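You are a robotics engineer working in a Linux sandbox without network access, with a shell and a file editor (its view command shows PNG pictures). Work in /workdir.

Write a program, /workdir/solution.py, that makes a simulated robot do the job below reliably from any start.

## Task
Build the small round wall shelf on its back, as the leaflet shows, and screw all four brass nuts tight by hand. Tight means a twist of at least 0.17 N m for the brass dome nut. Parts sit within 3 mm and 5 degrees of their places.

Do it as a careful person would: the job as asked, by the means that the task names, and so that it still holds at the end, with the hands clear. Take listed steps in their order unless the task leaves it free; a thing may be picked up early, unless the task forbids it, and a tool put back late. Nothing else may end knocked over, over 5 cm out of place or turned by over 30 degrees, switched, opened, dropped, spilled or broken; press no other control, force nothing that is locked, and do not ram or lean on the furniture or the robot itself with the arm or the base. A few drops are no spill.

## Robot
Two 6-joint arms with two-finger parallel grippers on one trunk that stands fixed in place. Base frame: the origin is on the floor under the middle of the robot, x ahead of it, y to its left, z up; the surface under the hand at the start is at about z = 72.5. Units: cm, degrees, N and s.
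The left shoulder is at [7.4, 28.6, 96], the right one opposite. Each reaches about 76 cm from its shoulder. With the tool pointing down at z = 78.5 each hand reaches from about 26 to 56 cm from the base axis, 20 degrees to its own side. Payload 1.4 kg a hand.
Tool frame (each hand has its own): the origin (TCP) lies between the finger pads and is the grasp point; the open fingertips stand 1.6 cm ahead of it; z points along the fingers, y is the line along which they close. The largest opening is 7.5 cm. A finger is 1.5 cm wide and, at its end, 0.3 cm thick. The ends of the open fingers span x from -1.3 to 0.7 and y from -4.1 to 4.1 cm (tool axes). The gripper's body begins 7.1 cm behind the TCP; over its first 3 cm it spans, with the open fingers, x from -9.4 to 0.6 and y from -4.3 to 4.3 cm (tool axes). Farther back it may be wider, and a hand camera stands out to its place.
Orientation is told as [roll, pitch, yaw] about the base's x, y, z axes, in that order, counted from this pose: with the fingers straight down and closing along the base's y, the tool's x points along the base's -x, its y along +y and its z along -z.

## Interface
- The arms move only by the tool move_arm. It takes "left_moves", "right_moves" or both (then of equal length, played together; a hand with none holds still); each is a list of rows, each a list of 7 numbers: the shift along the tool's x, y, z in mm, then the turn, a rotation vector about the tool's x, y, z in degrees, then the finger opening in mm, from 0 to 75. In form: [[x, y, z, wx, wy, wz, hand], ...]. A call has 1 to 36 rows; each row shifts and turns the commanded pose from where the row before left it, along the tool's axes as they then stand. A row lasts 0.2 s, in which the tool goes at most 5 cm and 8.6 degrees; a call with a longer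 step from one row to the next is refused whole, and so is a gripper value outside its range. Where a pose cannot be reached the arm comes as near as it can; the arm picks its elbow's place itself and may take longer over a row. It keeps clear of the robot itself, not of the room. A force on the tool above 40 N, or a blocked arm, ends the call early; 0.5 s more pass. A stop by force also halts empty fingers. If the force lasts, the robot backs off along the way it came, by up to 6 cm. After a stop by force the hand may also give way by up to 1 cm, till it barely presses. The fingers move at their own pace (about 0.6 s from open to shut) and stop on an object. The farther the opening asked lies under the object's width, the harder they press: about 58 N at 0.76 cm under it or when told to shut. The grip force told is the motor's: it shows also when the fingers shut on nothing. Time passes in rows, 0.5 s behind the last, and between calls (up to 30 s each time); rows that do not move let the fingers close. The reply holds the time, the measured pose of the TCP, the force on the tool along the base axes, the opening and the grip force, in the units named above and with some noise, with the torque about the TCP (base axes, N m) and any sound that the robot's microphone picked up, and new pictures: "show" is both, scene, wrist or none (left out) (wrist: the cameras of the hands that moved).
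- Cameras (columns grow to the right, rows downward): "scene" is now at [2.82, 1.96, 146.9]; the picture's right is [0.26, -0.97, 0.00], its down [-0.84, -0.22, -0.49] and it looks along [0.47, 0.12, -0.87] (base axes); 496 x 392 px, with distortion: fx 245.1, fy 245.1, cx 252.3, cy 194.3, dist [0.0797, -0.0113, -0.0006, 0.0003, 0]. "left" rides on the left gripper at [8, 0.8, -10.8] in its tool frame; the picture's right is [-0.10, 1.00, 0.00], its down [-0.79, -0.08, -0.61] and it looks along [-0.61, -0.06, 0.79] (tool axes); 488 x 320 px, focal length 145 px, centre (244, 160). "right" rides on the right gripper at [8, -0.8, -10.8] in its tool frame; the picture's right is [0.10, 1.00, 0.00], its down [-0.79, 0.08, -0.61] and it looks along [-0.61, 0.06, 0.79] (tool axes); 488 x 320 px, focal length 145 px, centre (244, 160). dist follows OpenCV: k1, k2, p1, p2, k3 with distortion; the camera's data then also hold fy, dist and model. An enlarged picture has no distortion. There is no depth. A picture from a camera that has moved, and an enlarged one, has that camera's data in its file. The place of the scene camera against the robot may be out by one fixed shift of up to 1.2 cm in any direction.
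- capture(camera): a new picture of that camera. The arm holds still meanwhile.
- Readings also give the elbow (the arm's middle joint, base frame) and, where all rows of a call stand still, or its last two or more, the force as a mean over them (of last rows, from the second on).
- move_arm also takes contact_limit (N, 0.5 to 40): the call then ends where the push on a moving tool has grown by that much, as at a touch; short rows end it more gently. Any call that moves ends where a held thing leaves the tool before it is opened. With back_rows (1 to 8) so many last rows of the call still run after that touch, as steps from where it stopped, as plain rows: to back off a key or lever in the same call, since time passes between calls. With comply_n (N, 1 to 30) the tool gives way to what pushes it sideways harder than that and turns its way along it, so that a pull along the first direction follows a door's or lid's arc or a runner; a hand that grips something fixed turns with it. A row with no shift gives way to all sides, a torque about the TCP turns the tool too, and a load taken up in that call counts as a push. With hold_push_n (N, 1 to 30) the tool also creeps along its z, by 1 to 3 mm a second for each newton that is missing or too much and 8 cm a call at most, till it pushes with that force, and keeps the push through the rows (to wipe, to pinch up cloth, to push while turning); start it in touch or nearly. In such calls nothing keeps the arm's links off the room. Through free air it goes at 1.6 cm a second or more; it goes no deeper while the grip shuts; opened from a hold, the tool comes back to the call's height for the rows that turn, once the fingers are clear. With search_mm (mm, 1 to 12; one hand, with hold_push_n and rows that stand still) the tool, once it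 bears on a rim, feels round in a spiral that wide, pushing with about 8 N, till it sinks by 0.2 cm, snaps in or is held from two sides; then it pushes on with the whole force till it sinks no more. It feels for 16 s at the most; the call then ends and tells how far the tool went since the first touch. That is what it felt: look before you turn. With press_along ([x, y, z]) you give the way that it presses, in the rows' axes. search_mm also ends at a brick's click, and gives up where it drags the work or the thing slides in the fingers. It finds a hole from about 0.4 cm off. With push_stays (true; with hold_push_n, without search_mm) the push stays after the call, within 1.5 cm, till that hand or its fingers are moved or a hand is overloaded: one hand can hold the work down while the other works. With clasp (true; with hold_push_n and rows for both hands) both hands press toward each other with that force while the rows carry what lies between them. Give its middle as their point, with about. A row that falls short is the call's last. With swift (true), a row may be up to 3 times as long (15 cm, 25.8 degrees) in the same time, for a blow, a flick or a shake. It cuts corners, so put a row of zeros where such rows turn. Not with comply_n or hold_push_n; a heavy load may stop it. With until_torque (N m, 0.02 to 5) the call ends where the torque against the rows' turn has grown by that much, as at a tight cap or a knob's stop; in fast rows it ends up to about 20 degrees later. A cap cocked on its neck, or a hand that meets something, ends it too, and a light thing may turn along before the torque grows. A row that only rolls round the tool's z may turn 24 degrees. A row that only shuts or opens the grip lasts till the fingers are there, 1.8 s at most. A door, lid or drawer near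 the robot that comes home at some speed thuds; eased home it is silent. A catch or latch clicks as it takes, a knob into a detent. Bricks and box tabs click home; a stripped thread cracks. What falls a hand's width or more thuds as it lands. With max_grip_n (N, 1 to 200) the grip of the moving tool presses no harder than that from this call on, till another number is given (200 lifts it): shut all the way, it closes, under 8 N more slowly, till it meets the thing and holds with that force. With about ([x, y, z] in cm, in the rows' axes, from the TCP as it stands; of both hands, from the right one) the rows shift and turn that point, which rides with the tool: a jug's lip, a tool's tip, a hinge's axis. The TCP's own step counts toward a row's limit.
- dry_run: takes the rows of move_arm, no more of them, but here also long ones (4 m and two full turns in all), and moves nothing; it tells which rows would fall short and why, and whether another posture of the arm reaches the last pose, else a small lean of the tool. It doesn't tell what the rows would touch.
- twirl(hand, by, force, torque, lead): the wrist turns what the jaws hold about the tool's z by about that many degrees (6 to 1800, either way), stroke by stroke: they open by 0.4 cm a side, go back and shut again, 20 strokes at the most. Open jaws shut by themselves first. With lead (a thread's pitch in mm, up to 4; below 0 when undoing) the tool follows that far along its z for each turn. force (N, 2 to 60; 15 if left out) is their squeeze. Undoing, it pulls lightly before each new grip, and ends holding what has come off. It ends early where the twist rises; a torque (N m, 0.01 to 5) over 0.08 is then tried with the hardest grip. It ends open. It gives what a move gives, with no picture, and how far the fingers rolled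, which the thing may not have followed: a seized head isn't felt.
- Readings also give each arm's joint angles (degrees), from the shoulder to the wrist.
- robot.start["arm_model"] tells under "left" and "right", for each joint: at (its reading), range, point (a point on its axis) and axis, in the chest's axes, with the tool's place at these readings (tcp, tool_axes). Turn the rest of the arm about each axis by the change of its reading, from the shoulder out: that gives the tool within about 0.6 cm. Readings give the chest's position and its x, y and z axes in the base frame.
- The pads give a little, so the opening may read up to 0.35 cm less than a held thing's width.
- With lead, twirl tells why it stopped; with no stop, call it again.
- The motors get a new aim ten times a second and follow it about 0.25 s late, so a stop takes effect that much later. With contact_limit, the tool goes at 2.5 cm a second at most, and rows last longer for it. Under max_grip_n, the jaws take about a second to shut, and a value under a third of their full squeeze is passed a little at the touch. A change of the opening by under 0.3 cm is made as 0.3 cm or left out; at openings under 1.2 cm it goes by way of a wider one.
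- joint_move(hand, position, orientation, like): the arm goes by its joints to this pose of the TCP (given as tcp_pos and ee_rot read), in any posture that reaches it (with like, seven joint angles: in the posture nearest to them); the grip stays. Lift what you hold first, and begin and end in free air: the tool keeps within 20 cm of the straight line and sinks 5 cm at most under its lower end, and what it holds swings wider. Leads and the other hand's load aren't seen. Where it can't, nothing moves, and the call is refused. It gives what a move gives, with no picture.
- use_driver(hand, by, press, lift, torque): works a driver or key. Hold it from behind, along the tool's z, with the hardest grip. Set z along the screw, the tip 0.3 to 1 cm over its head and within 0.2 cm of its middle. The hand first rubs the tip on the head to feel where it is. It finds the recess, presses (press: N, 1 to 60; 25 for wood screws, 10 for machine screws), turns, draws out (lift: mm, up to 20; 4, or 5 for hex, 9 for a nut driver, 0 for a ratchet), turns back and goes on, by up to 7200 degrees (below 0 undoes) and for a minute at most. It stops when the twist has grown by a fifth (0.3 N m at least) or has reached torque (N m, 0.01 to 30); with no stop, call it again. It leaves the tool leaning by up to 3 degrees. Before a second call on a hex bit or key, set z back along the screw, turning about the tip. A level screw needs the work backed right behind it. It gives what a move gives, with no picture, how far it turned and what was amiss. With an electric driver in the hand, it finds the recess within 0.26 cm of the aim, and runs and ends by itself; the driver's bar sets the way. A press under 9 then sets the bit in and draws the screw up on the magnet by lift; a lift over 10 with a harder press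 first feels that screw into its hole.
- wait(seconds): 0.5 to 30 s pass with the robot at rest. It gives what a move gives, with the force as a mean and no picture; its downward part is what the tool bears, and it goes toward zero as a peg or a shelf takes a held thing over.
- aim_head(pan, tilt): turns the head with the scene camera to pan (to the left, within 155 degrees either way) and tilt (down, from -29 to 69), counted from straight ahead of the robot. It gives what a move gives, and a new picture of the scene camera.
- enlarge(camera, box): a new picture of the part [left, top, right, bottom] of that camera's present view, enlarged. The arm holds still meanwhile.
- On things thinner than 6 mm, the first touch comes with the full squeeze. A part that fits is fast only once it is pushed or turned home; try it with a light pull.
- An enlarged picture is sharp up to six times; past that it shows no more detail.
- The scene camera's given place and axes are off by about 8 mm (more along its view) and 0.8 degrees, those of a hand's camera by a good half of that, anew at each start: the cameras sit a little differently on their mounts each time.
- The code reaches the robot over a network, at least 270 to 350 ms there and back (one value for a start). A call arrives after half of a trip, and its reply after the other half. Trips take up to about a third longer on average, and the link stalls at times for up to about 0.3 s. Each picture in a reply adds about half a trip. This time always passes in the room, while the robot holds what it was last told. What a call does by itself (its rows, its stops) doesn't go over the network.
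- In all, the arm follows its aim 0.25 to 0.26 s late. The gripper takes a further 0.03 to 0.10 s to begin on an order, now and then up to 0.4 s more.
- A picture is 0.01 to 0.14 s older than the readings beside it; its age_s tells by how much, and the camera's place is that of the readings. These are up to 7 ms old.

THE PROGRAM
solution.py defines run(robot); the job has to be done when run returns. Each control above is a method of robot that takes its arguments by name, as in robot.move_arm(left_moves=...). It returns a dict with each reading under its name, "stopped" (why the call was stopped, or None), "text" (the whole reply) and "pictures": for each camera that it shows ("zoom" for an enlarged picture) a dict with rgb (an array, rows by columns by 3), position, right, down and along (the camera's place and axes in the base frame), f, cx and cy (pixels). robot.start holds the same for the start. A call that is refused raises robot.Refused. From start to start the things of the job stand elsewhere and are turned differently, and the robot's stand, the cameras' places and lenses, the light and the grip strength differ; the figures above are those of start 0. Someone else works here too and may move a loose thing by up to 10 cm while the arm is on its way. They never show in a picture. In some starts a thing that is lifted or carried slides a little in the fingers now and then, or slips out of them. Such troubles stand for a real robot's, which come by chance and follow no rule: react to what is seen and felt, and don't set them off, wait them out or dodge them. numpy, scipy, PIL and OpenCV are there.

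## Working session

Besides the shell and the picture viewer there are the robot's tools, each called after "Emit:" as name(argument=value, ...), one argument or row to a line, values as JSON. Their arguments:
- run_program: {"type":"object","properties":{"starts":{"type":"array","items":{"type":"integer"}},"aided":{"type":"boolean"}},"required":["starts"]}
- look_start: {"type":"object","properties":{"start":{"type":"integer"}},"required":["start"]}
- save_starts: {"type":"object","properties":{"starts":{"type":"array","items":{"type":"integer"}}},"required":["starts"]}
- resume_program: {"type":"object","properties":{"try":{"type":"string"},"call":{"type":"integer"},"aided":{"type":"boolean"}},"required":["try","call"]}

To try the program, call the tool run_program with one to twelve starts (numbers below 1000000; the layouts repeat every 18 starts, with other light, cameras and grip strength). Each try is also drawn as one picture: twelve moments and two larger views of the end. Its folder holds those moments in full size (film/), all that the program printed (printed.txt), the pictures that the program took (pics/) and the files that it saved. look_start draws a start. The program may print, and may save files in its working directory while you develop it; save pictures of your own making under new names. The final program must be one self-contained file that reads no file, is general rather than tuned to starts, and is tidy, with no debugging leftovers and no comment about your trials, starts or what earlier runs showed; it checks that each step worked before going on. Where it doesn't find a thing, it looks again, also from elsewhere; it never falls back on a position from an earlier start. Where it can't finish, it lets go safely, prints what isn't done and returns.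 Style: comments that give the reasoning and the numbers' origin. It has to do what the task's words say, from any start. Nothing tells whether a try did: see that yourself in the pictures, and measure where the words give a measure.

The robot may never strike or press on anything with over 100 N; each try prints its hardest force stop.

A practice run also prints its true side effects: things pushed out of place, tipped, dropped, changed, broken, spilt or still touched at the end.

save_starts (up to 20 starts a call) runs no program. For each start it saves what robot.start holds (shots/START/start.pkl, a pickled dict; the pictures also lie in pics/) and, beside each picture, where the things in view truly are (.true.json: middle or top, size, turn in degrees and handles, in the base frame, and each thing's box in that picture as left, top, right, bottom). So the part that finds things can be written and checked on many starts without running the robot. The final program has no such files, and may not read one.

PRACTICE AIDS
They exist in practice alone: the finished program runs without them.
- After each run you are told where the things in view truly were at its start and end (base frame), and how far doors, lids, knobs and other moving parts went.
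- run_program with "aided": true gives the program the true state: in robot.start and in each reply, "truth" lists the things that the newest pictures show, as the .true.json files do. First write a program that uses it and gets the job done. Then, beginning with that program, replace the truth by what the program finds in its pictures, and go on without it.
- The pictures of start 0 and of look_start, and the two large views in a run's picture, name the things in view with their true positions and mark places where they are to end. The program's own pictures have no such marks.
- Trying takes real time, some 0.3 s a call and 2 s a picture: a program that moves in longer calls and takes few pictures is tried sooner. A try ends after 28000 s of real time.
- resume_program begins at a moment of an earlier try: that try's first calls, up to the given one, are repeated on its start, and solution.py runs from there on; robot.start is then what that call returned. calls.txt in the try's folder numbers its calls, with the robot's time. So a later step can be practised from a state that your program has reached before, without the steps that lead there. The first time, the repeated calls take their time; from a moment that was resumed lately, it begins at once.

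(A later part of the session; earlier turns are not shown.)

```bash
cd /workdir; cat src/30_arm.py
```

```text
# ---------------------------------------------------------------- the arms
# Each joint is a spring between its command and its reading, with dry friction. All
# figures are per joint, shoulder to wrist, from watching the joints follow commands.

STIFFNESS = np.array([80, 80, 80, 5.2, 5.2, 5.2]) * DEG     # N m a degree
DEAD_BAND = np.array([0.4, 1.5, 0.95, 0.75, 0.65, 0.68])    # degrees that a moving joint trails
PULSE_FLOOR = np.array([0.9, 2.9, 1.85, 1.25, 1.1, 1.2])    # a one-row pulse under this moves nothing
PULSE_GAIN = np.array([0.4, 0.9, 0.9, 0.4, 0.4, 0.4])       # degrees moved for each degree beyond it
ELBOW_STRAIGHT = 13.8
CAMERA_ROOM = 8.3       # the robot will not bring a hand's camera within 7 cm of its own arm's middle line
WRIST, WRIST_REACH = np.array([-4.4, 0, -20]), 59   # the wrist in the tool's frame, and a bound on its reach
SHOULDER, ELBOW = np.eye(6)[1:3]    # a degree of the joint that lowers the whole arm, and of the one that folds it
PAD_GIVE = 0.4                      # the opening reads up to 0.35 cm less than the width held
ROW_SHIFT, ROW_TURN = 4.8, 8.3      # just under the limits for a row
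# A seven-pointed star for the wrist: 3 degrees push about 1 N sideways, too little to shift the work.
WIGGLE = [3 * np.array([0, 0, 0, np.cos(a), np.sin(a), np.sin(3 * a) / 2]) for a in np.arange(7) * 6 * np.pi / 7]


def joint_turns(axes, degrees):
    return Rotation.from_rotvec(axes * (degrees * DEG)[:, None]).as_matrix()


class Arm:
    """One arm: its kinematics, what the pictures taught about its errors, and its moves."""

    JOINTS = [0, 1, 3, 4, 5, 6]     # the readings list a seventh joint, which is locked

    def __init__(self, robot, side):
        self.robot, self.side = robot, side
        start = robot.start
        model, chest = start["arm_model"][side], np.array(start["chest position"])
        self.at, self.limits = np.array(model["at"])[self.JOINTS], np.array(model["range"])[self.JOINTS]
        self.pivots = np.array(model["point"])[self.JOINTS] + chest
        self.axes = unit(np.array(model["axis"])[self.JOINTS])
        self.home = pose(model["tcp"] + chest, Rotation.from_matrix(np.transpose(model["tool_axes"])).as_matrix())
        self.opening, self.held, self.held_width, self.taken_from = 7.5, None, 0.0, None
        self.load = None                                # (weight in N, its middle in the tool's frame)
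        self.bias = np.zeros(6)                         # the middle of each dead band, as found
        self.band, self.floor = DEAD_BAND.copy(), PULSE_FLOOR.copy()
        self.q = self.command = self.at
        self.adrift = True                              # whether `command` may differ from the robot's
        self.stopped = ""                               # why the last call was stopped
        count = self.error_terms(self.at).shape[1]
        self.error, self.error_cov = np.zeros(count), np.eye(count)
        self.tool = Frame(self.home)
        self.read(start)
        self.view = start["pictures"][side]
        mount = inverse(self.read_pose(start)) @ camera_pose(self.view)
        self.camera = Frame(mount, spread(0.45, 0.6), self.tool)

    # ---- kinematics

    def chain(self, q):
        """The tool's pose at these joint readings, with a point on each joint's axis and the axis."""
        R, shift, points, axes = np.eye(3), np.zeros(3), [], []
        for point, axis, step in zip(self.pivots, self.axes, joint_turns(self.axes, q - self.at)):
            points.append(R @ point + shift)
            axes.append(R @ axis)
            R, shift = R @ step, shift + R @ (point - step @ point)
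        return pose(shift, R) @ self.home, np.array(points), np.array(axes)

    def jacobian(self, q, at=None):
        """The twist at a point (the TCP if none is given) for a degree of each joint."""
        T, points, axes = self.chain(q)
        return np.r_[np.cross(axes, (T[:3, 3] if at is None else at) - points).T, axes.T] * DEG

    def load_torque(self, q):
        if self.load is None:
            return np.zeros(6)
        weight, middle = self.load
        return self.jacobian(q, apply(self.chain(q)[0], middle))[2] / DEG / 100 * weight

    def error_terms(self, q):
        """The ways in which the true tool may differ from the read one, each scaled to its usual size."""
        T, points, axes = self.chain(q)
        J, R = self.jacobian(q), T[:3, :3]
        # Masses (kg) of elbow, wrist and hand, and how many joints carry each.
        masses = ((points[2], 1.0, 2), (points[3], 1.0, 3), (apply(T, [-4, 0, -10]), 0.8, 6))
        torque = self.load_torque(q) + sum(
            0.1 * mass * np.cross(axes, at - points)[:, 2] * (np.arange(6) < joints) for at, mass, joints in masses)
        base = np.block([[np.eye(3), np.cross(np.eye(3), T[:3, 3] - points[0]).T * DEG], [0 * R, np.eye(3) * DEG]])
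        return np.hstack([
            J * 0.12,                                               # what holds only near this posture
            J * 1.5,                                                # zero errors
            J * torque * [0, 0.15, 0.3, 0.8, 0.8, 0.5],             # sag
            J * np.sin(q * DEG) * 0.8, J * np.cos(q * DEG) * 0.8,   # errors that vary round the turn
            np.block([[R * 0.25, 0 * R], [0 * R, R * 0.6 * DEG]]),  # the gripper's seat
            base * [0.9, 0.9, 0.5, 0.6, 0.6, 0.8]])                 # the arm's stand, as the head sees it

    def predict(self, q):
        """Where the tool truly is at these readings, as far as is known."""
        return twisted(self.chain(q)[0], self.error_terms(q) @ self.error)

    def may_reach(self, T):
        return np.linalg.norm(apply(T, WRIST) - self.pivots[1]) < WRIST_REACH

    def camera_room(self, q):
        """How far the hand's camera is from the upper arm and from the post under the shoulder."""
        T, points, _ = self.chain(q)
        to_camera = apply(T, self.camera.local[:3, 3]) - points[1]
        return min(np.linalg.norm(to_camera - link * np.clip(to_camera @ link / (link @ link), 0, 1))
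                   for link in (points[2] - points[1], -7 * Z))

    def unfolded(self, q, room):
        """A posture with the elbow opened as far as it takes to give the camera so much room."""
        while q[2] > 90 and self.camera_room(q) < room:
            q = q - ELBOW
        return q

    def solve(self, T, seed=None):
        """The readings that put the tool at T, or None if it cannot get there with some room to spare."""
        if not self.may_reach(T):
            return None
        if seed is None:
            to_goal = apply(T, WRIST) - self.pivots[0]
            seed = np.array([np.arctan2(to_goal[1], to_goal[0]) / DEG * self.axes[0, 2], 30, 75, 55, 90, 0])
        low, high = self.limits[:, 0] + 3, self.limits[:, 1] - 3
        low[2] = ELBOW_STRAIGHT + 12
        q, scale = np.clip(seed, low, high), np.array([1, 1, 1, 20, 20, 20])
        for count in range(21):
            if count % 4 == 0:
                offset = self.error_terms(q) @ self.error
            miss = twist_between(twisted(self.chain(q)[0], offset), T) * scale
            if np.linalg.norm(miss) < 0.01 and count % 4 == 0:
                return q if self.camera_room(q) > CAMERA_ROOM else None
            J = self.jacobian(q) * scale[:, None]
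            step = np.linalg.solve(J.T @ J + 2e-5 * np.eye(6), J.T @ miss)
            q = np.clip(q + step / max(1, abs(step).max() / 20), low, high)
        return None

    # ---- readings

    def read_pose(self, reply):
        R = Rotation.from_euler("xyz", reply[self.side + "_ee_rot"], degrees=True).as_matrix()
        return pose(reply[self.side + "_tcp_pos"], R @ FINGERS_DOWN)

    def read(self, reply):
        # The angles come in tenths of a degree; the pose, in tenths of a millimetre, sharpens them.
        q = np.array(reply[self.side + "_joint angles"])[self.JOINTS]
        scale = 1 / np.array([0.012, 0.012, 0.012, 0.04 * DEG, 0.04 * DEG, 0.04 * DEG])
        miss = twist_between(self.chain(q)[0], self.read_pose(reply))
        q = q + np.linalg.lstsq(np.r_[self.jacobian(q) * scale[:, None], np.eye(6) / 0.04],
                                np.r_[miss * scale, np.zeros(6)], rcond=None)[0]
        # What was learnt about this one posture fades as the joints move on.
        moved = np.linalg.norm(q - self.q)
        keep = np.ones(len(self.error))
        keep[:6] = np.exp(-moved / 30 - 0.04 * min(moved / 0.1, 1))
        self.error = self.error * keep
        self.error_cov = self.error_cov * np.outer(keep, keep) + np.diag(1 - keep ** 2)
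        self.q, self.width = q, reply[self.side + "_width"]
        self.moment = np.array(reply[self.side + "_moment"])
        self.update_tool()

    def update_tool(self):
        terms = self.error_terms(self.q)
        self.tool.local = self.predict(self.q)
        self.tool.cov = terms @ self.error_cov @ terms.T

    def doubt(self, factor):
        self.error_cov = self.error_cov * factor

    def learn(self):
        """Takes a fit of the tool's frame into the error model (a Kalman update)."""
        terms = self.error_terms(self.q)
        expected = terms @ self.error_cov @ terms.T
        gain = self.error_cov @ terms.T @ np.linalg.inv(expected)
        self.error = self.error + gain @ (twist_between(self.chain(self.q)[0], self.tool.local) - terms @ self.error)
        self.error_cov = sound(self.error_cov - gain @ (expected - self.tool.cov) @ gain.T)

    def bearing(self, point):
        """The direction from the shoulder to a point, in degrees, and how far it is on the level."""
        x, y, _ = point - self.pivots[0]
        return np.arctan2(y, x) / DEG, np.hypot(x, y)

    def strain(self, poses):
        """A cost for working at these poses, from how near the joints come to their ends."""
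        q, cost = None, 0
        for T in poses:
            q = self.solve(T, q)
            if q is None:
                return np.inf
            room = np.minimum(q - self.limits[:, 0], self.limits[:, 1] - q)
            cost = max(cost, max(0, 55 - q[2], q[2] - 140) + 2 * (14 - room).clip(0).sum())
        return cost

    def solids(self):
        """The arm's links and gripper, a little oversize."""
        _, points, _ = self.chain(self.q)
        joints = [*points[1:4], apply(self.tool.T, [-4.4, 0, -12])]
        solids = [placed(solid, self.tool.T) for solid in gripper_solids(self.width)]
        for a, b in zip(joints, joints[1:]):
            along = unit(b - a)
            across = unit(np.cross(along, [0.1, 1, 0.1]))
            box = box_solid([-5, -5, -5], [5, 5, np.linalg.norm(b - a) + 3])
            solids.append(placed(box, pose(a, np.transpose([np.cross(across, along), across, along]))))
        return solids

    def points(self, width=None):
        """Points over the hand and what it holds, in the tool's frame."""
        points = gripper_points(self.width if width is None else width, self.camera.local)
        if self.held is not None:
            points = np.r_[points, apply(self.held.local, self.held.shape.edges[::9, 0])]
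        return points

    # ---- moves

    def resting(self, q):
        """The command under which the joints rest at q in the middle of their dead bands."""
        return q + self.bias + self.load_torque(q) / STIFFNESS

    def play(self, commands, **options):
        """Sends joint commands as rows, one each or more for a long step; returns whether all of them ran."""
        rows, T, stride = [], self.chain(self.command)[0], 3 if options.get("swift") else 1
        for command in commands:
            command = np.clip(command, self.limits[:, 0] + 0.3, self.limits[:, 1] - 0.3)
            step = twist_between(T, self.chain(command)[0])
            length = max(np.linalg.norm(step[:3]) / ROW_SHIFT, np.linalg.norm(step[3:]) / DEG / ROW_TURN)
            count = 1 + int(1.02 * length / stride)
            for between in np.linspace(self.command, command, count + 1)[1:]:
                following = self.chain(between)[0]
                local = inverse(T) @ following
                rows.append(np.r_[local[:3, 3] * 10, turn_vector(local[:3, :3]) / DEG, self.opening * 10].tolist())
                T = following
            self.command = command
        for first in range(0, len(rows), 36):
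            reply = self.robot.move_arm(**{self.side + "_moves": rows[first:first + 36]}, **options)
            self.read(reply)
            self.stopped = reply["stopped"] or ""
            done = not self.stopped and "out of reach" not in reply["text"]
            if not done:
                note('STOPPED', reply["stopped"], [l for l in reply["text"].splitlines() if 'reach' in l], self.q)  #D
                # The robot now commands about the pose that it reads.
                self.command, self.adrift = self.q, True
            if self.held is not None and self.width < self.held_width / 2:
                self.held.attach(None, spread(0.1, 1))
                self.load = self.held = None
                raise Dropped("a part slipped out of the fingers")
            if not done:
                return False
        return True

    def jump(self, q):
        """Goes to a posture through free air. The goal is absolute, so the command is known afterwards."""
        T = self.chain(q)[0]
        angles = Rotation.from_matrix(T[:3, :3] @ FINGERS_DOWN).as_euler("xyz", degrees=True)
        reply = self.robot.joint_move(hand=self.side, position=T[:3, 3].tolist(), orientation=angles.tolist(),
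                                      like=np.insert(q, 2, 0).tolist())
        self.command, self.bias, self.adrift = q, np.zeros(6), False
        self.read(reply)

    def follow(self, path, free=True, push=0.0, wiggle=False, **options):
        """Runs through postures, one a row, leading each joint by its friction, and comes to rest.

        In `free` air, whatever a joint falls short by is taken into its bias.
        On the way the big joints `push` down with so many newtons. A `wiggle` goes on a while at the end.
        """
        path = np.array([self.q, *path])
        ahead = path[np.minimum(np.arange(1, len(path)) + 1, len(path) - 1)] - path[:-1]
        way = np.where(abs(ahead) > 0.01, np.sign(ahead), 0) * (np.ptp(path, axis=0) > 0.15)
        lead = -push * self.jacobian(self.q)[2] / DEG / 100 / STIFFNESS * [1, 1, 1, 0, 0, 0]
        commands = [self.resting(q) + self.band * w + lead for q, w in zip(path[1:], way)]
        if wiggle:
            commands = [command + WIGGLE[row // 2 % 7]
                        for row, command in enumerate(commands + commands[-1:] * 14)] + commands[-1:]
        done = self.play(commands + commands[-1:] * 3 + [self.resting(path[-1])], **options)
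        dlog(self, path, way[-1], commands[-1], free)  #D
        if done and free:
            short = np.clip(path[-1] - self.q, -1.5, 1.5)
            self.bias += 0.55 * short
            self.band = np.clip(self.band + 0.12 * short * way[-1], 0.6 * DEAD_BAND, 1.8 * DEAD_BAND)
        return done

    def ramp(self, start, end, speed=3.0):
        """Postures from one to another, about `speed` cm or twice as many degrees a row, easing in at the end."""
        step = twist_between(self.chain(start)[0], self.chain(end)[0])
        length = max(np.linalg.norm(step[:3]), np.linalg.norm(step[3:]) / DEG / 2, abs(end - start).max() / 2)
        count = int(length / speed) + 2
        shares = np.r_[np.arange(1, count - 1), count - 1.3, count - 1] / (count - 1)
        return [start + share * (end - start) for share in shares]

    def line(self, T, speed=1.5, start=None):
        """Postures along a straight line of the tool to T, as far as it is in reach."""
        start = q = self.q if start is None else start
        begin, path = self.predict(q), []
        step = twist_between(begin, T)
        count = 1 + int(max(np.linalg.norm(step[:3]), np.linalg.norm(step[3:]) / DEG / 2) / speed)
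        for k in range(1, count + 1):
            q = self.solve(twisted(begin, step * k / count), q)
            if q is None:
                break
            path.append(q)
        return path or [start]

    def rise(self, q, height, speed=2.0):
        """Postures that take the hand straight up till all of it is above a height; out of reach, on an arc."""
        points = self.points()
        T = self.predict(q)
        lack = height - apply(T, points)[:, 2].min()
        path = [q] + (self.line(shifted(T, lack * Z), speed, q) if lack > 0.3 else [])
        while apply(self.predict(path[-1]), points)[:, 2].min() < height - 0.4 and len(path) < 25:
            path.append(path[-1] - 2 * SHOULDER)
        return path

    def pulse(self, step):
        """Moves joints by fractions of a degree: a command held would stick, then slip too far."""
        before, way = self.q, np.sign(step) * (abs(step) > 0.035)
        kick = way * (self.floor + abs(step) / PULSE_GAIN)
        self.play([self.resting(before), self.resting(before) + kick, self.resting(before + step * abs(way))])
        moved = (self.q - before) * way
        lack = np.where(moved > 0.05, (abs(step) - moved) / PULSE_GAIN, 0.25 + abs(step)).clip(-1, 1)
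        self.bias += 0.45 * lack * way
        self.floor = np.clip(self.floor + 0.2 * lack * abs(way), 0.6 * PULSE_FLOOR, 1.8 * PULSE_FLOOR)

    def miss(self, T, at, gap=None):
        """The twist that a point of the tool lacks to be at T, and how the joints change it.

        With a `gap`, the tool is to stand that far above T, on the arc along which the
        shoulder alone will lower it.
        """
        here = apply(self.tool.T, at)
        miss, J = np.r_[apply(T, at) - here, twist_between(self.tool.T, T)[3:]], self.jacobian(self.q, here)
        if gap is not None:
            along_arc = np.eye(6) - np.outer(J[:, 1] / J[2, 1] * [1, 1, 0, 1, 1, 1], np.eye(6)[2])
            miss, J = along_arc @ miss + gap * np.eye(6)[2], along_arc @ J
        return miss, J

    def settle(self, T, tolerance, at=np.zeros(3), gap=None, tries=7):
        """Steers by the readings till the tool is at T within a tolerance (three shifts, three turns).

        The wrist moves finely and the big joints in jumps, so as few of those as will do are used.
        """
        scale = 1 / (np.array(tolerance) * [1, 1, 1, DEG, DEG, DEG])
        for attempt in range(tries + 1):
            miss, J = self.miss(T, at, gap)
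            miss, J = miss * scale, J * scale[:, None]
            note('   settle', miss / scale / [1, 1, 1, DEG, DEG, DEG])  #D
            if abs(miss).max() < 1 or attempt == tries:
                return abs(miss).max()
            for joints in ([3, 4, 5], [2, 3, 4, 5], [0, 2, 3, 4, 5], range(6)):
                step, part = np.zeros(6), J[:, joints]
                step[joints] = np.linalg.solve(part.T @ part + 0.02 * np.eye(len(joints)), part.T @ miss)
                if abs(miss - J @ step).max() < 0.75:
                    break
            before = self.q  #D
            if abs(step).max() > 1.3:
                self.follow(self.ramp(self.q, self.q + step / max(1, abs(step).max() / 12)))
            else:
                self.pulse(step)
            note('      step', step, 'got', self.q - before)  #D

    def grip(self, part, width, weight, middle):
        """Shuts the fingers on a part that is so wide; returns whether they found it."""
        self.set_opening(0, 5)
        note('width', self.width)  #D
        if abs(self.width - width) > PAD_GIVE:
            return False
        self.taken_from = part.T
        part.attach(self.tool, spread([0.15, 0.15, 0.15], [1, 1, 1]))
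        self.held, self.held_width, self.load = part, self.width, (weight, apply(part.local, middle))
        return True

    def let_go(self, opening):
        """Takes the strain off the joints, so that the hand does not spring away, and opens."""
        if self.held is not None:
            self.held.attach(None, spread(0.1, 1))
        self.load = self.held = None
        if abs(self.command - self.resting(self.q)).max() > 0.8:
            self.play([self.resting(self.q)] * 2)
        self.set_opening(opening)

    def lift(self, height, speed=1.5):
        self.follow(self.rise(self.q, apply(self.tool.T, self.points())[:, 2].min() + height, speed))

    def set_opening(self, opening, rows=2):
        self.opening = opening
        self.play([self.command] * rows)
```

```bash
cd /workdir; cat src/40_cell.py
```

```text
# ---------------------------------------------------------------- knowing where things are

BOARD_Z = TABLE_Z + BOARD_THICK
HEAD_PANS, HEAD_TILT = (6, 14, -2), 56              # each takes in all of the table that the arms can reach
WORK_CENTRE, WORK_HALF = (44, 10), (27, 55)         # that part of the table
PARKED = np.array([-57.7, 19, 82, 77, 90, -17])     # either arm, out to its side and out of the head's view
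SEEN = 0.55                                         # share of a thing's edges that shows it is there


def outline_points(*bodies):
    return np.concatenate([apply(body.T, body.shape.edges[::5, 0]) for body in bodies])


def block_points(T, half_x, half_y, height):
    return apply(T, [[x, y, z] for x in (-half_x, half_x) for y in (-half_y, half_y) for z in (0, height)])


class Cell:
    """The robot, its cameras and the things on the table."""

    def __init__(self, robot):
        self.robot = robot
        self.left, self.right = self.arms = Arm(robot, "left"), Arm(robot, "right")
        self.things = []    # what is known exactly enough to fit pictures to
        self.loose = []     # the small parts that still lie about
        self.failures = []  # places where a small part was not to be had

    def add(self, shape, T, cov=None, parent=None):
        self.things.append(Frame(T, cov, parent, shape))
        return self.things[-1]

    def photo(self, arm=None, points=None, margin=2.0):
        """A picture by an arm's camera, or the head's, enlarged to these points."""
        view, camera = (self.head_view, self.head) if arm is None else (arm.view, arm.camera)
        box = [0, 0, *view["rgb"].shape[1::-1]] if points is None else view_box(view, camera.T, points, margin)
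        data = self.robot.enlarge(camera="scene" if arm is None else arm.side, box=box)["pictures"]["zoom"]
        blockers = [PLATE] + [solid for other in self.arms if other is not arm for solid in other.solids()]
        if arm is not None:
            blockers += [placed(solid, arm.tool.T) for solid in gripper_solids(arm.width)]
        return Picture(data, camera, blockers)

    def look(self, arm, pictures, loose=(), coarse=True):
        """Fits the hand's pose, and the `loose` frames, to pictures; returns whether all of them showed.

        If they do not, the search is widened twice; a fit that still fails is undone.
        """
        bodies = self.things + [frame for frame in loose if frame not in self.things]
        telling = [body for body in bodies if body is not self.board]     # its dark edges are often lost
        free = [arm.tool, *loose]
        before = [(frame.local, frame.cov) for frame in free]
        for wider, slack in ((1, 0), (3, 0.15), (8, 0.4)):
            for frame, (local, cov) in zip(free, before):
                frame.local, frame.cov = local, cov * wider
                if frame.parent is arm.tool:
                    frame.cov = frame.cov + spread([slack, 0.1 * slack, slack], [2 * slack, 15 * slack, 2 * slack])
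                elif frame.parent is None and frame is not arm.tool:
                    frame.cov = frame.cov + sliding(slack, 4 * slack)
            result = fit(pictures, bodies, free, self.things, coarse or wider > 1)
            groups = [telling] + [[body for body in bodies if body.rides_on(frame)] for frame in loose]
            if all(support(result, group) > SEEN for group in groups):
                arm.doubt(wider)
                arm.learn()
                return True
        for frame, (local, cov) in zip(free, before):
            frame.local, frame.cov = local, cov
        return False

    # ---- the first look round

    def calibrate_camera(self, arm):
        """Finds how the hand's camera sits, from the outline of the fingers at two openings."""
        pictures, fingers = [], []
        for opening in (7.0, 2.0):
            arm.set_opening(opening, 4)
            fingers.append(Frame(np.eye(4), parent=arm.tool, shape=fingers_shape(arm.width)))
            pictures.append(self.photo(arm, outline_points(fingers[-1]), 1.0))
            pictures[-1].blockers, pictures[-1].only = [], fingers[-1]
        return support(fit(pictures, fingers, [arm.camera]), fingers) > SEEN

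    def find_hoops(self, wide):
        """Both hoops, the one with the rods first, each with its picture."""
        ring = Shape([round_edge(HOOP_THICK * Z, radius, (0, 1), (0, 1)) for radius in (RING_INNER, RING_OUTER)])
        found = []
        for T in search_level(wide, ring, BOARD_Z, WORK_CENTRE, WORK_HALF, [0], 2):
            picture = self.photo(points=block_points(T, 16, 16, 8), margin=1)
            T, = search_level(picture, hoop_shape(False), BOARD_Z, T[:2, 3], (1.5, 1.5), range(-180, 180, 4))
            hoop = Frame(T, shape=hoop_shape(False))
            rods = [Frame(np.eye(4), parent=hoop, shape=rod_shape(rod)) for rod in RODS]
            for bodies, cov in (([hoop], spread([0.8, 0.6, 1.5], [0.7, 0.7, 2])), ([hoop, *rods], spread(0.3, 0.5))):
                hoop.cov = cov
                result = fit([picture], bodies, [hoop])
            if result[hoop][0] < SEEN:
                raise Trouble("the two hoops were not found")
            found.append((support(result, rods), hoop.T, picture))
        return [item[1:] for item in sorted(found, key=lambda item: -item[0])]

    def find_plank(self, bar, picture, centre, half, yaws):
        """The best fit of one plank standing on edge, clear of the things already known."""
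        known = [solid for thing in self.things for solid in thing.solids() if not thing.rides_on(self.board)]
        found = []
        for T in search_level(picture, plank_shape(bar), BOARD_Z, centre, half, yaws, 5):
            plank = Frame(T, spread([0.6, 0.6, 0.02], [0.4, 0.1, 3]), shape=plank_shape(bar))
            if clearance(outline_points(plank), known) > 1:
                found.append((fit([picture], [plank], [plank], self.things)[plank][0], plank))
        return max(found, key=lambda item: item[0], default=(0, None))

    def survey(self, pan):
        """Finds the big parts and the board, and from them the head camera's true place."""
        self.things = []
        self.head_view = self.robot.aim_head(pan=pan, tilt=HEAD_TILT)["pictures"]["scene"]
        self.head = Frame(camera_pose(self.head_view))
        wide = self.photo()
        (back, back_picture), (front, front_picture) = self.find_hoops(wide)

        # The back hoop lies on the level board: that takes out the camera's errors of height and tilt.
        level = upright([*back[:2, 3], BOARD_Z], heading(back))
        correction = level @ inverse(back)
        self.head.local = correction @ self.head.local
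        self.hoop = self.add(hoop_shape(False), level)
        for rod in RODS:
            self.add(rod_shape(rod), np.eye(4), parent=self.hoop)
        front = correction @ front
        self.front = self.add(hoop_shape(True), upright([*front[:2, 3], BOARD_Z + FRONT_HOOP_REST], heading(front)),
                              spread([0.6, 0.6, 0.3], [0.3, 0.3, 1]))
        fit([front_picture], [self.front], [self.front])

        # The board runs through both hoops; the planks stand on it beyond the back hoop.
        along = unit((self.front.T - level)[:2, 3])
        yaw = np.arctan2(-along[0], along[1]) / DEG
        centre = level[:2, 3] - 27 * along
        picture = self.photo(points=block_points(upright([*centre, BOARD_Z], yaw), 17, 13, 8), margin=1)
        pictures = [back_picture, front_picture, picture]
        self.board = self.add(board_shape(), upright([*(level[:2, 3] + BOARD_OFFSET * along), BOARD_Z], yaw))
        self.add(blocks_shape(), np.eye(4), parent=self.board)
        self.planks = []
        for bar in (0, 1):
            share, plank = self.find_plank(bar, picture, centre, (12, 16), yaw + 90 + np.arange(-24, 25, 6))
            if share < SEEN:
                raise Trouble("a plank was not found")
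            self.things.append(plank)
            self.planks.append(plank)
        # Where each big part belongs on the back hoop.
        self.seats = {plank: pose([x, 0, PLANK_SEAT]) for plank, x in zip(self.planks, BAR_X)}
        self.seats[self.front] = pose(FRONT_SEAT * Z)

        free = [self.hoop, self.front, self.board, *self.planks]
        for frame in free:
            frame.cov = sliding(0.1, 0.3)
        self.head.cov = spread(0.3, 0.3)
        for frame in (self.front, *self.planks):
            frame.cov = spread([0.1, 0.1, 0.03], [0.2, 0.1, 0.3])
        fit(pictures, self.things, [self.head, *free], coarse=False)

    def find_again(self):
        """With both arms parked: finds each big part where it was, on its seat, or within 12 cm."""
        for thing in (self.hoop, self.front, *self.planks):
            if thing.parent is not None:
                continue
            riders = [body for body in self.things if body.rides_on(thing)]
            others = [body for body in self.things if body not in riders]
            centre, yaw, found = thing.T[:2, 3], heading(thing.T), []
            picture = self.photo(points=block_points(pose([*centre, BOARD_Z]), 27, 27, 5), margin=0)
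            floors = (BOARD_Z, BOARD_Z + FRONT_HOOP_REST) if thing is self.front else (BOARD_Z,)
            likely = [thing.T] + ([] if thing is self.hoop else [self.hoop.T @ self.seats[thing]])
            for T in itertools.chain(likely, (T for z in floors for T in search_level(
                    picture, thing.shape, z, centre, (12, 12), yaw + np.arange(-48, 49, 4), 3))):
                thing.local = T
                thing.cov = spread([0.4, 0.4, 0.3], [1.5, 1.5, 2]) if thing is self.front else sliding(0.4, 2)
                found.append((support(fit([picture], riders, [thing], others), riders), thing.local))
                if found[-1][0] > 0.75:
                    break
            share, thing.local = max(found, key=lambda item: item[0])
            note('AGAIN %.2f' % share, thing.T[:3, 3], heading(thing.T), 'was', centre, yaw)  #D
            if share < SEEN:
                raise Trouble("a big part is not to be found")
            thing.cov = sliding(0.2, 0.5)
            fit([self.photo(points=outline_points(*riders), margin=1)], riders, [thing], others)

    def calibrate_arm(self, arm):
        """Finds the arm's errors, which may be 4 cm and 6 degrees, from wide views high above the hoop."""
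        side, found = np.sign(arm.pivots[0, 1]), 0
        for x, y, swing, lean in ((-6, 17, -20, 15), (-3, 11, 15, 35), (-8, 12, 0, 5), (-4, 20, -35, 30)):
            point = apply(self.hoop.T, [x, side * y, 22 - 2 * found])
            posture = arm.solve(pose(point, hand_axes(arm.bearing(point)[0] + side * swing, lean)))
            if posture is not None:
                self.travel(arm, posture)
                found += self.look(arm, [self.photo(arm)])
            if found == 2:
                return
        if not found:
            raise Trouble(f"the {arm.side} hand's camera does not show the hoops")

    # ---- the small parts that lie about

    def off_board(self, point):
        """How far a point lies beyond the board's edge; below zero, how far inside it."""
        return (abs(apply(inverse(self.board.T), point)[:2]) - BOARD_HALF).max()

    def floor_at(self, point):
        return TABLE_Z if self.off_board(point) > 0 else BOARD_Z

    def note_loose(self, picture, near=None):
        """Brings the list of loose parts up to date with a picture, or with its part within 9 cm of a point."""
        def counts(point):
            return near is None or np.linalg.norm((point - near)[:2]) < 9

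        def in_plain_view(part):
            points = block_points(pose(part.centre - 0.4 * Z), 1.3, 1.3, 0.8)
            return counts(part.centre) and picture.covers(points).all() and not picture.hides(points, things).any()

        things, found = [thing for thing in self.things if thing is not self.board], []
        for merit, kind, point in colour_spots(picture, self.board.T, things):
            floor = self.floor_at(point)
            point = picture.on_level(picture.project(point), floor + 0.8)
            if counts(point):
                found.append(SmallPart(kind, pose([*point[:2], floor]), merit=merit))
        self.loose = found + [old for old in self.loose if not in_plain_view(old)
                              and all(np.linalg.norm(old.centre - new.centre) > 1.5 for new in found)]
        note('loose', *['%s%.2f(%.1f,%.1f)' % (p.kind[0], p.merit, *p.centre[:2]) for p in self.loose if self.off_board(p.centre) < 3])  #D

    def identify(self, picture, guess):
        """How the part lies that shows at a guess: standing, on its side or aslant. None if it is no part."""
        def tried(R, height, cov, handicap):
            centre = picture.on_level(picture.project(guess.centre + 0.3 * Z), guess.T[2, 3] + height + 0.15)
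            part = SmallPart(guess.kind, pose(centre - 0.15 * Z - guess.height / 2 * R[:, 2], R), cov)
            share, count = fit([picture], [part], [part], self.things + others)[part]
            return (share - handicap if count > 20 else 0), part

        others = [part for part in self.loose if part is not guess]
        results = [tried(np.eye(3), guess.height / 2, spread([0.3, 0.3, 0.05], [0.5, 0.5, 1]), 0)]
        if results[0][0] < 0.78:
            for yaw in range(0, 180 if guess.kind == "spacer" else 360, 30):
                for tilt, cov in ((90, spread([0.3, 0.3, 0.05], [1, 1, 12])), (35, spread(0.35, 12))):
                    results.append(tried(turn(Z * yaw * DEG) @ turn(Y * tilt * DEG), guess.radius, cov, 0.05))
        share, part = max(results, key=lambda result: result[0])
        note('identify', guess.kind, '%.2f tilt %.0f' % (share, part.tilt()), part.centre, part.T[:3, 2])  #D
        return part if share > SEEN else None

    # ---- getting about

    def beyond_board(self):
        """Where other things stand: low ones behind the board, and the leaflet behind those."""
        return [placed(box_solid([BOARD_HALF[0] + gap, -90, -1], [90, 90, height]), self.board.T)
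                for gap, height in ((4, 8), (11, 35))]

    def whole_shelf(self, height):
        """A post round the whole shelf; a post's solid lies a little inside its radius."""
        return placed(post_solid(np.zeros(3), 1.08 * RING_OUTER, height), self.hoop.T)

    def big_obstacles(self, arm):
        """What a travelling hand keeps clear of, in bulk."""
        solids = [PLATE, box_solid([-200, -200, 0], [200, 200, BOARD_Z + 2.7]), *self.beyond_board(),
                  self.whole_shelf(ROD_TOP + 0.8)]
        return solids + [plank.solids()[0] for plank in self.planks if plank is not arm.held]

    def near_obstacles(self, but):
        """What a hand at work keeps clear of; rods are thickened so that they cannot slip between its points."""
        solids = [PLATE] + [placed(post_solid(rod_foot(rod), 0.8, ROD_TOP + 0.2), self.hoop.T) for rod in RODS]
        if self.front.parent is self.hoop:
            solids.append(self.whole_shelf(NUT_SEAT))
        return solids + [solid for thing in self.things + self.loose for solid in thing.solids()
                         if thing is not but and thing is not self.board]

    def route(self, arm, goal, camera_room):
        """Postures up, across and down to a goal, on the lowest way that leaves 2 cm of room."""
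        solids, points = self.big_obstacles(arm), arm.points(max(arm.opening, arm.width))
        routes = []
        for height in (0, *(BOARD_Z + np.array([6, 12.5, 17, 20, 24]))):
            up, down = arm.rise(arm.q, height), arm.rise(goal, height)[::-1]
            across, checked = ([arm.unfolded(q, camera_room) for q in arm.ramp(up[-1], down[0], speed)]
                               for speed in (4.0, 2.0))
            room = min(clearance(apply(arm.predict(q), points), solids) for q in checked)
            routes.append((room, up[1:] + across + down))
            if room > 2:
                break
        note('travel', arm.side, goal, 'room %.1f' % max(r[0] for r in routes))  #D
        return max(routes, key=lambda route: route[0])[1]

    def travel(self, arm, goal):
        """Goes to a posture, over the top of what is in the way, once the other arm is out of it."""
        if goal is None:
            raise Trouble(f"a place is out of the {arm.side} arm's reach")
        for other in self.arms:
            if goal is not PARKED and (other is not arm or (arm.adrift and arm.held is None)):
                self.park(other)
        # Where the robot stops short of its own body or at a joint's end, a wider way is tried from there.
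        for more in (0, 2, 4):
            if arm.follow(self.route(arm, goal, CAMERA_ROOM + more)):
                return
            if arm.stopped:
                break
            arm.jump(np.clip(arm.resting(arm.q), arm.limits[:, 0] + 5, arm.limits[:, 1] - 5))
        raise Trouble(f"the {arm.side} arm was stopped on its way")

    def park(self, arm):
        if abs(arm.q - PARKED).max() > 5:
            self.travel(arm, PARKED)
        if arm.adrift:
            arm.jump(PARKED)
```

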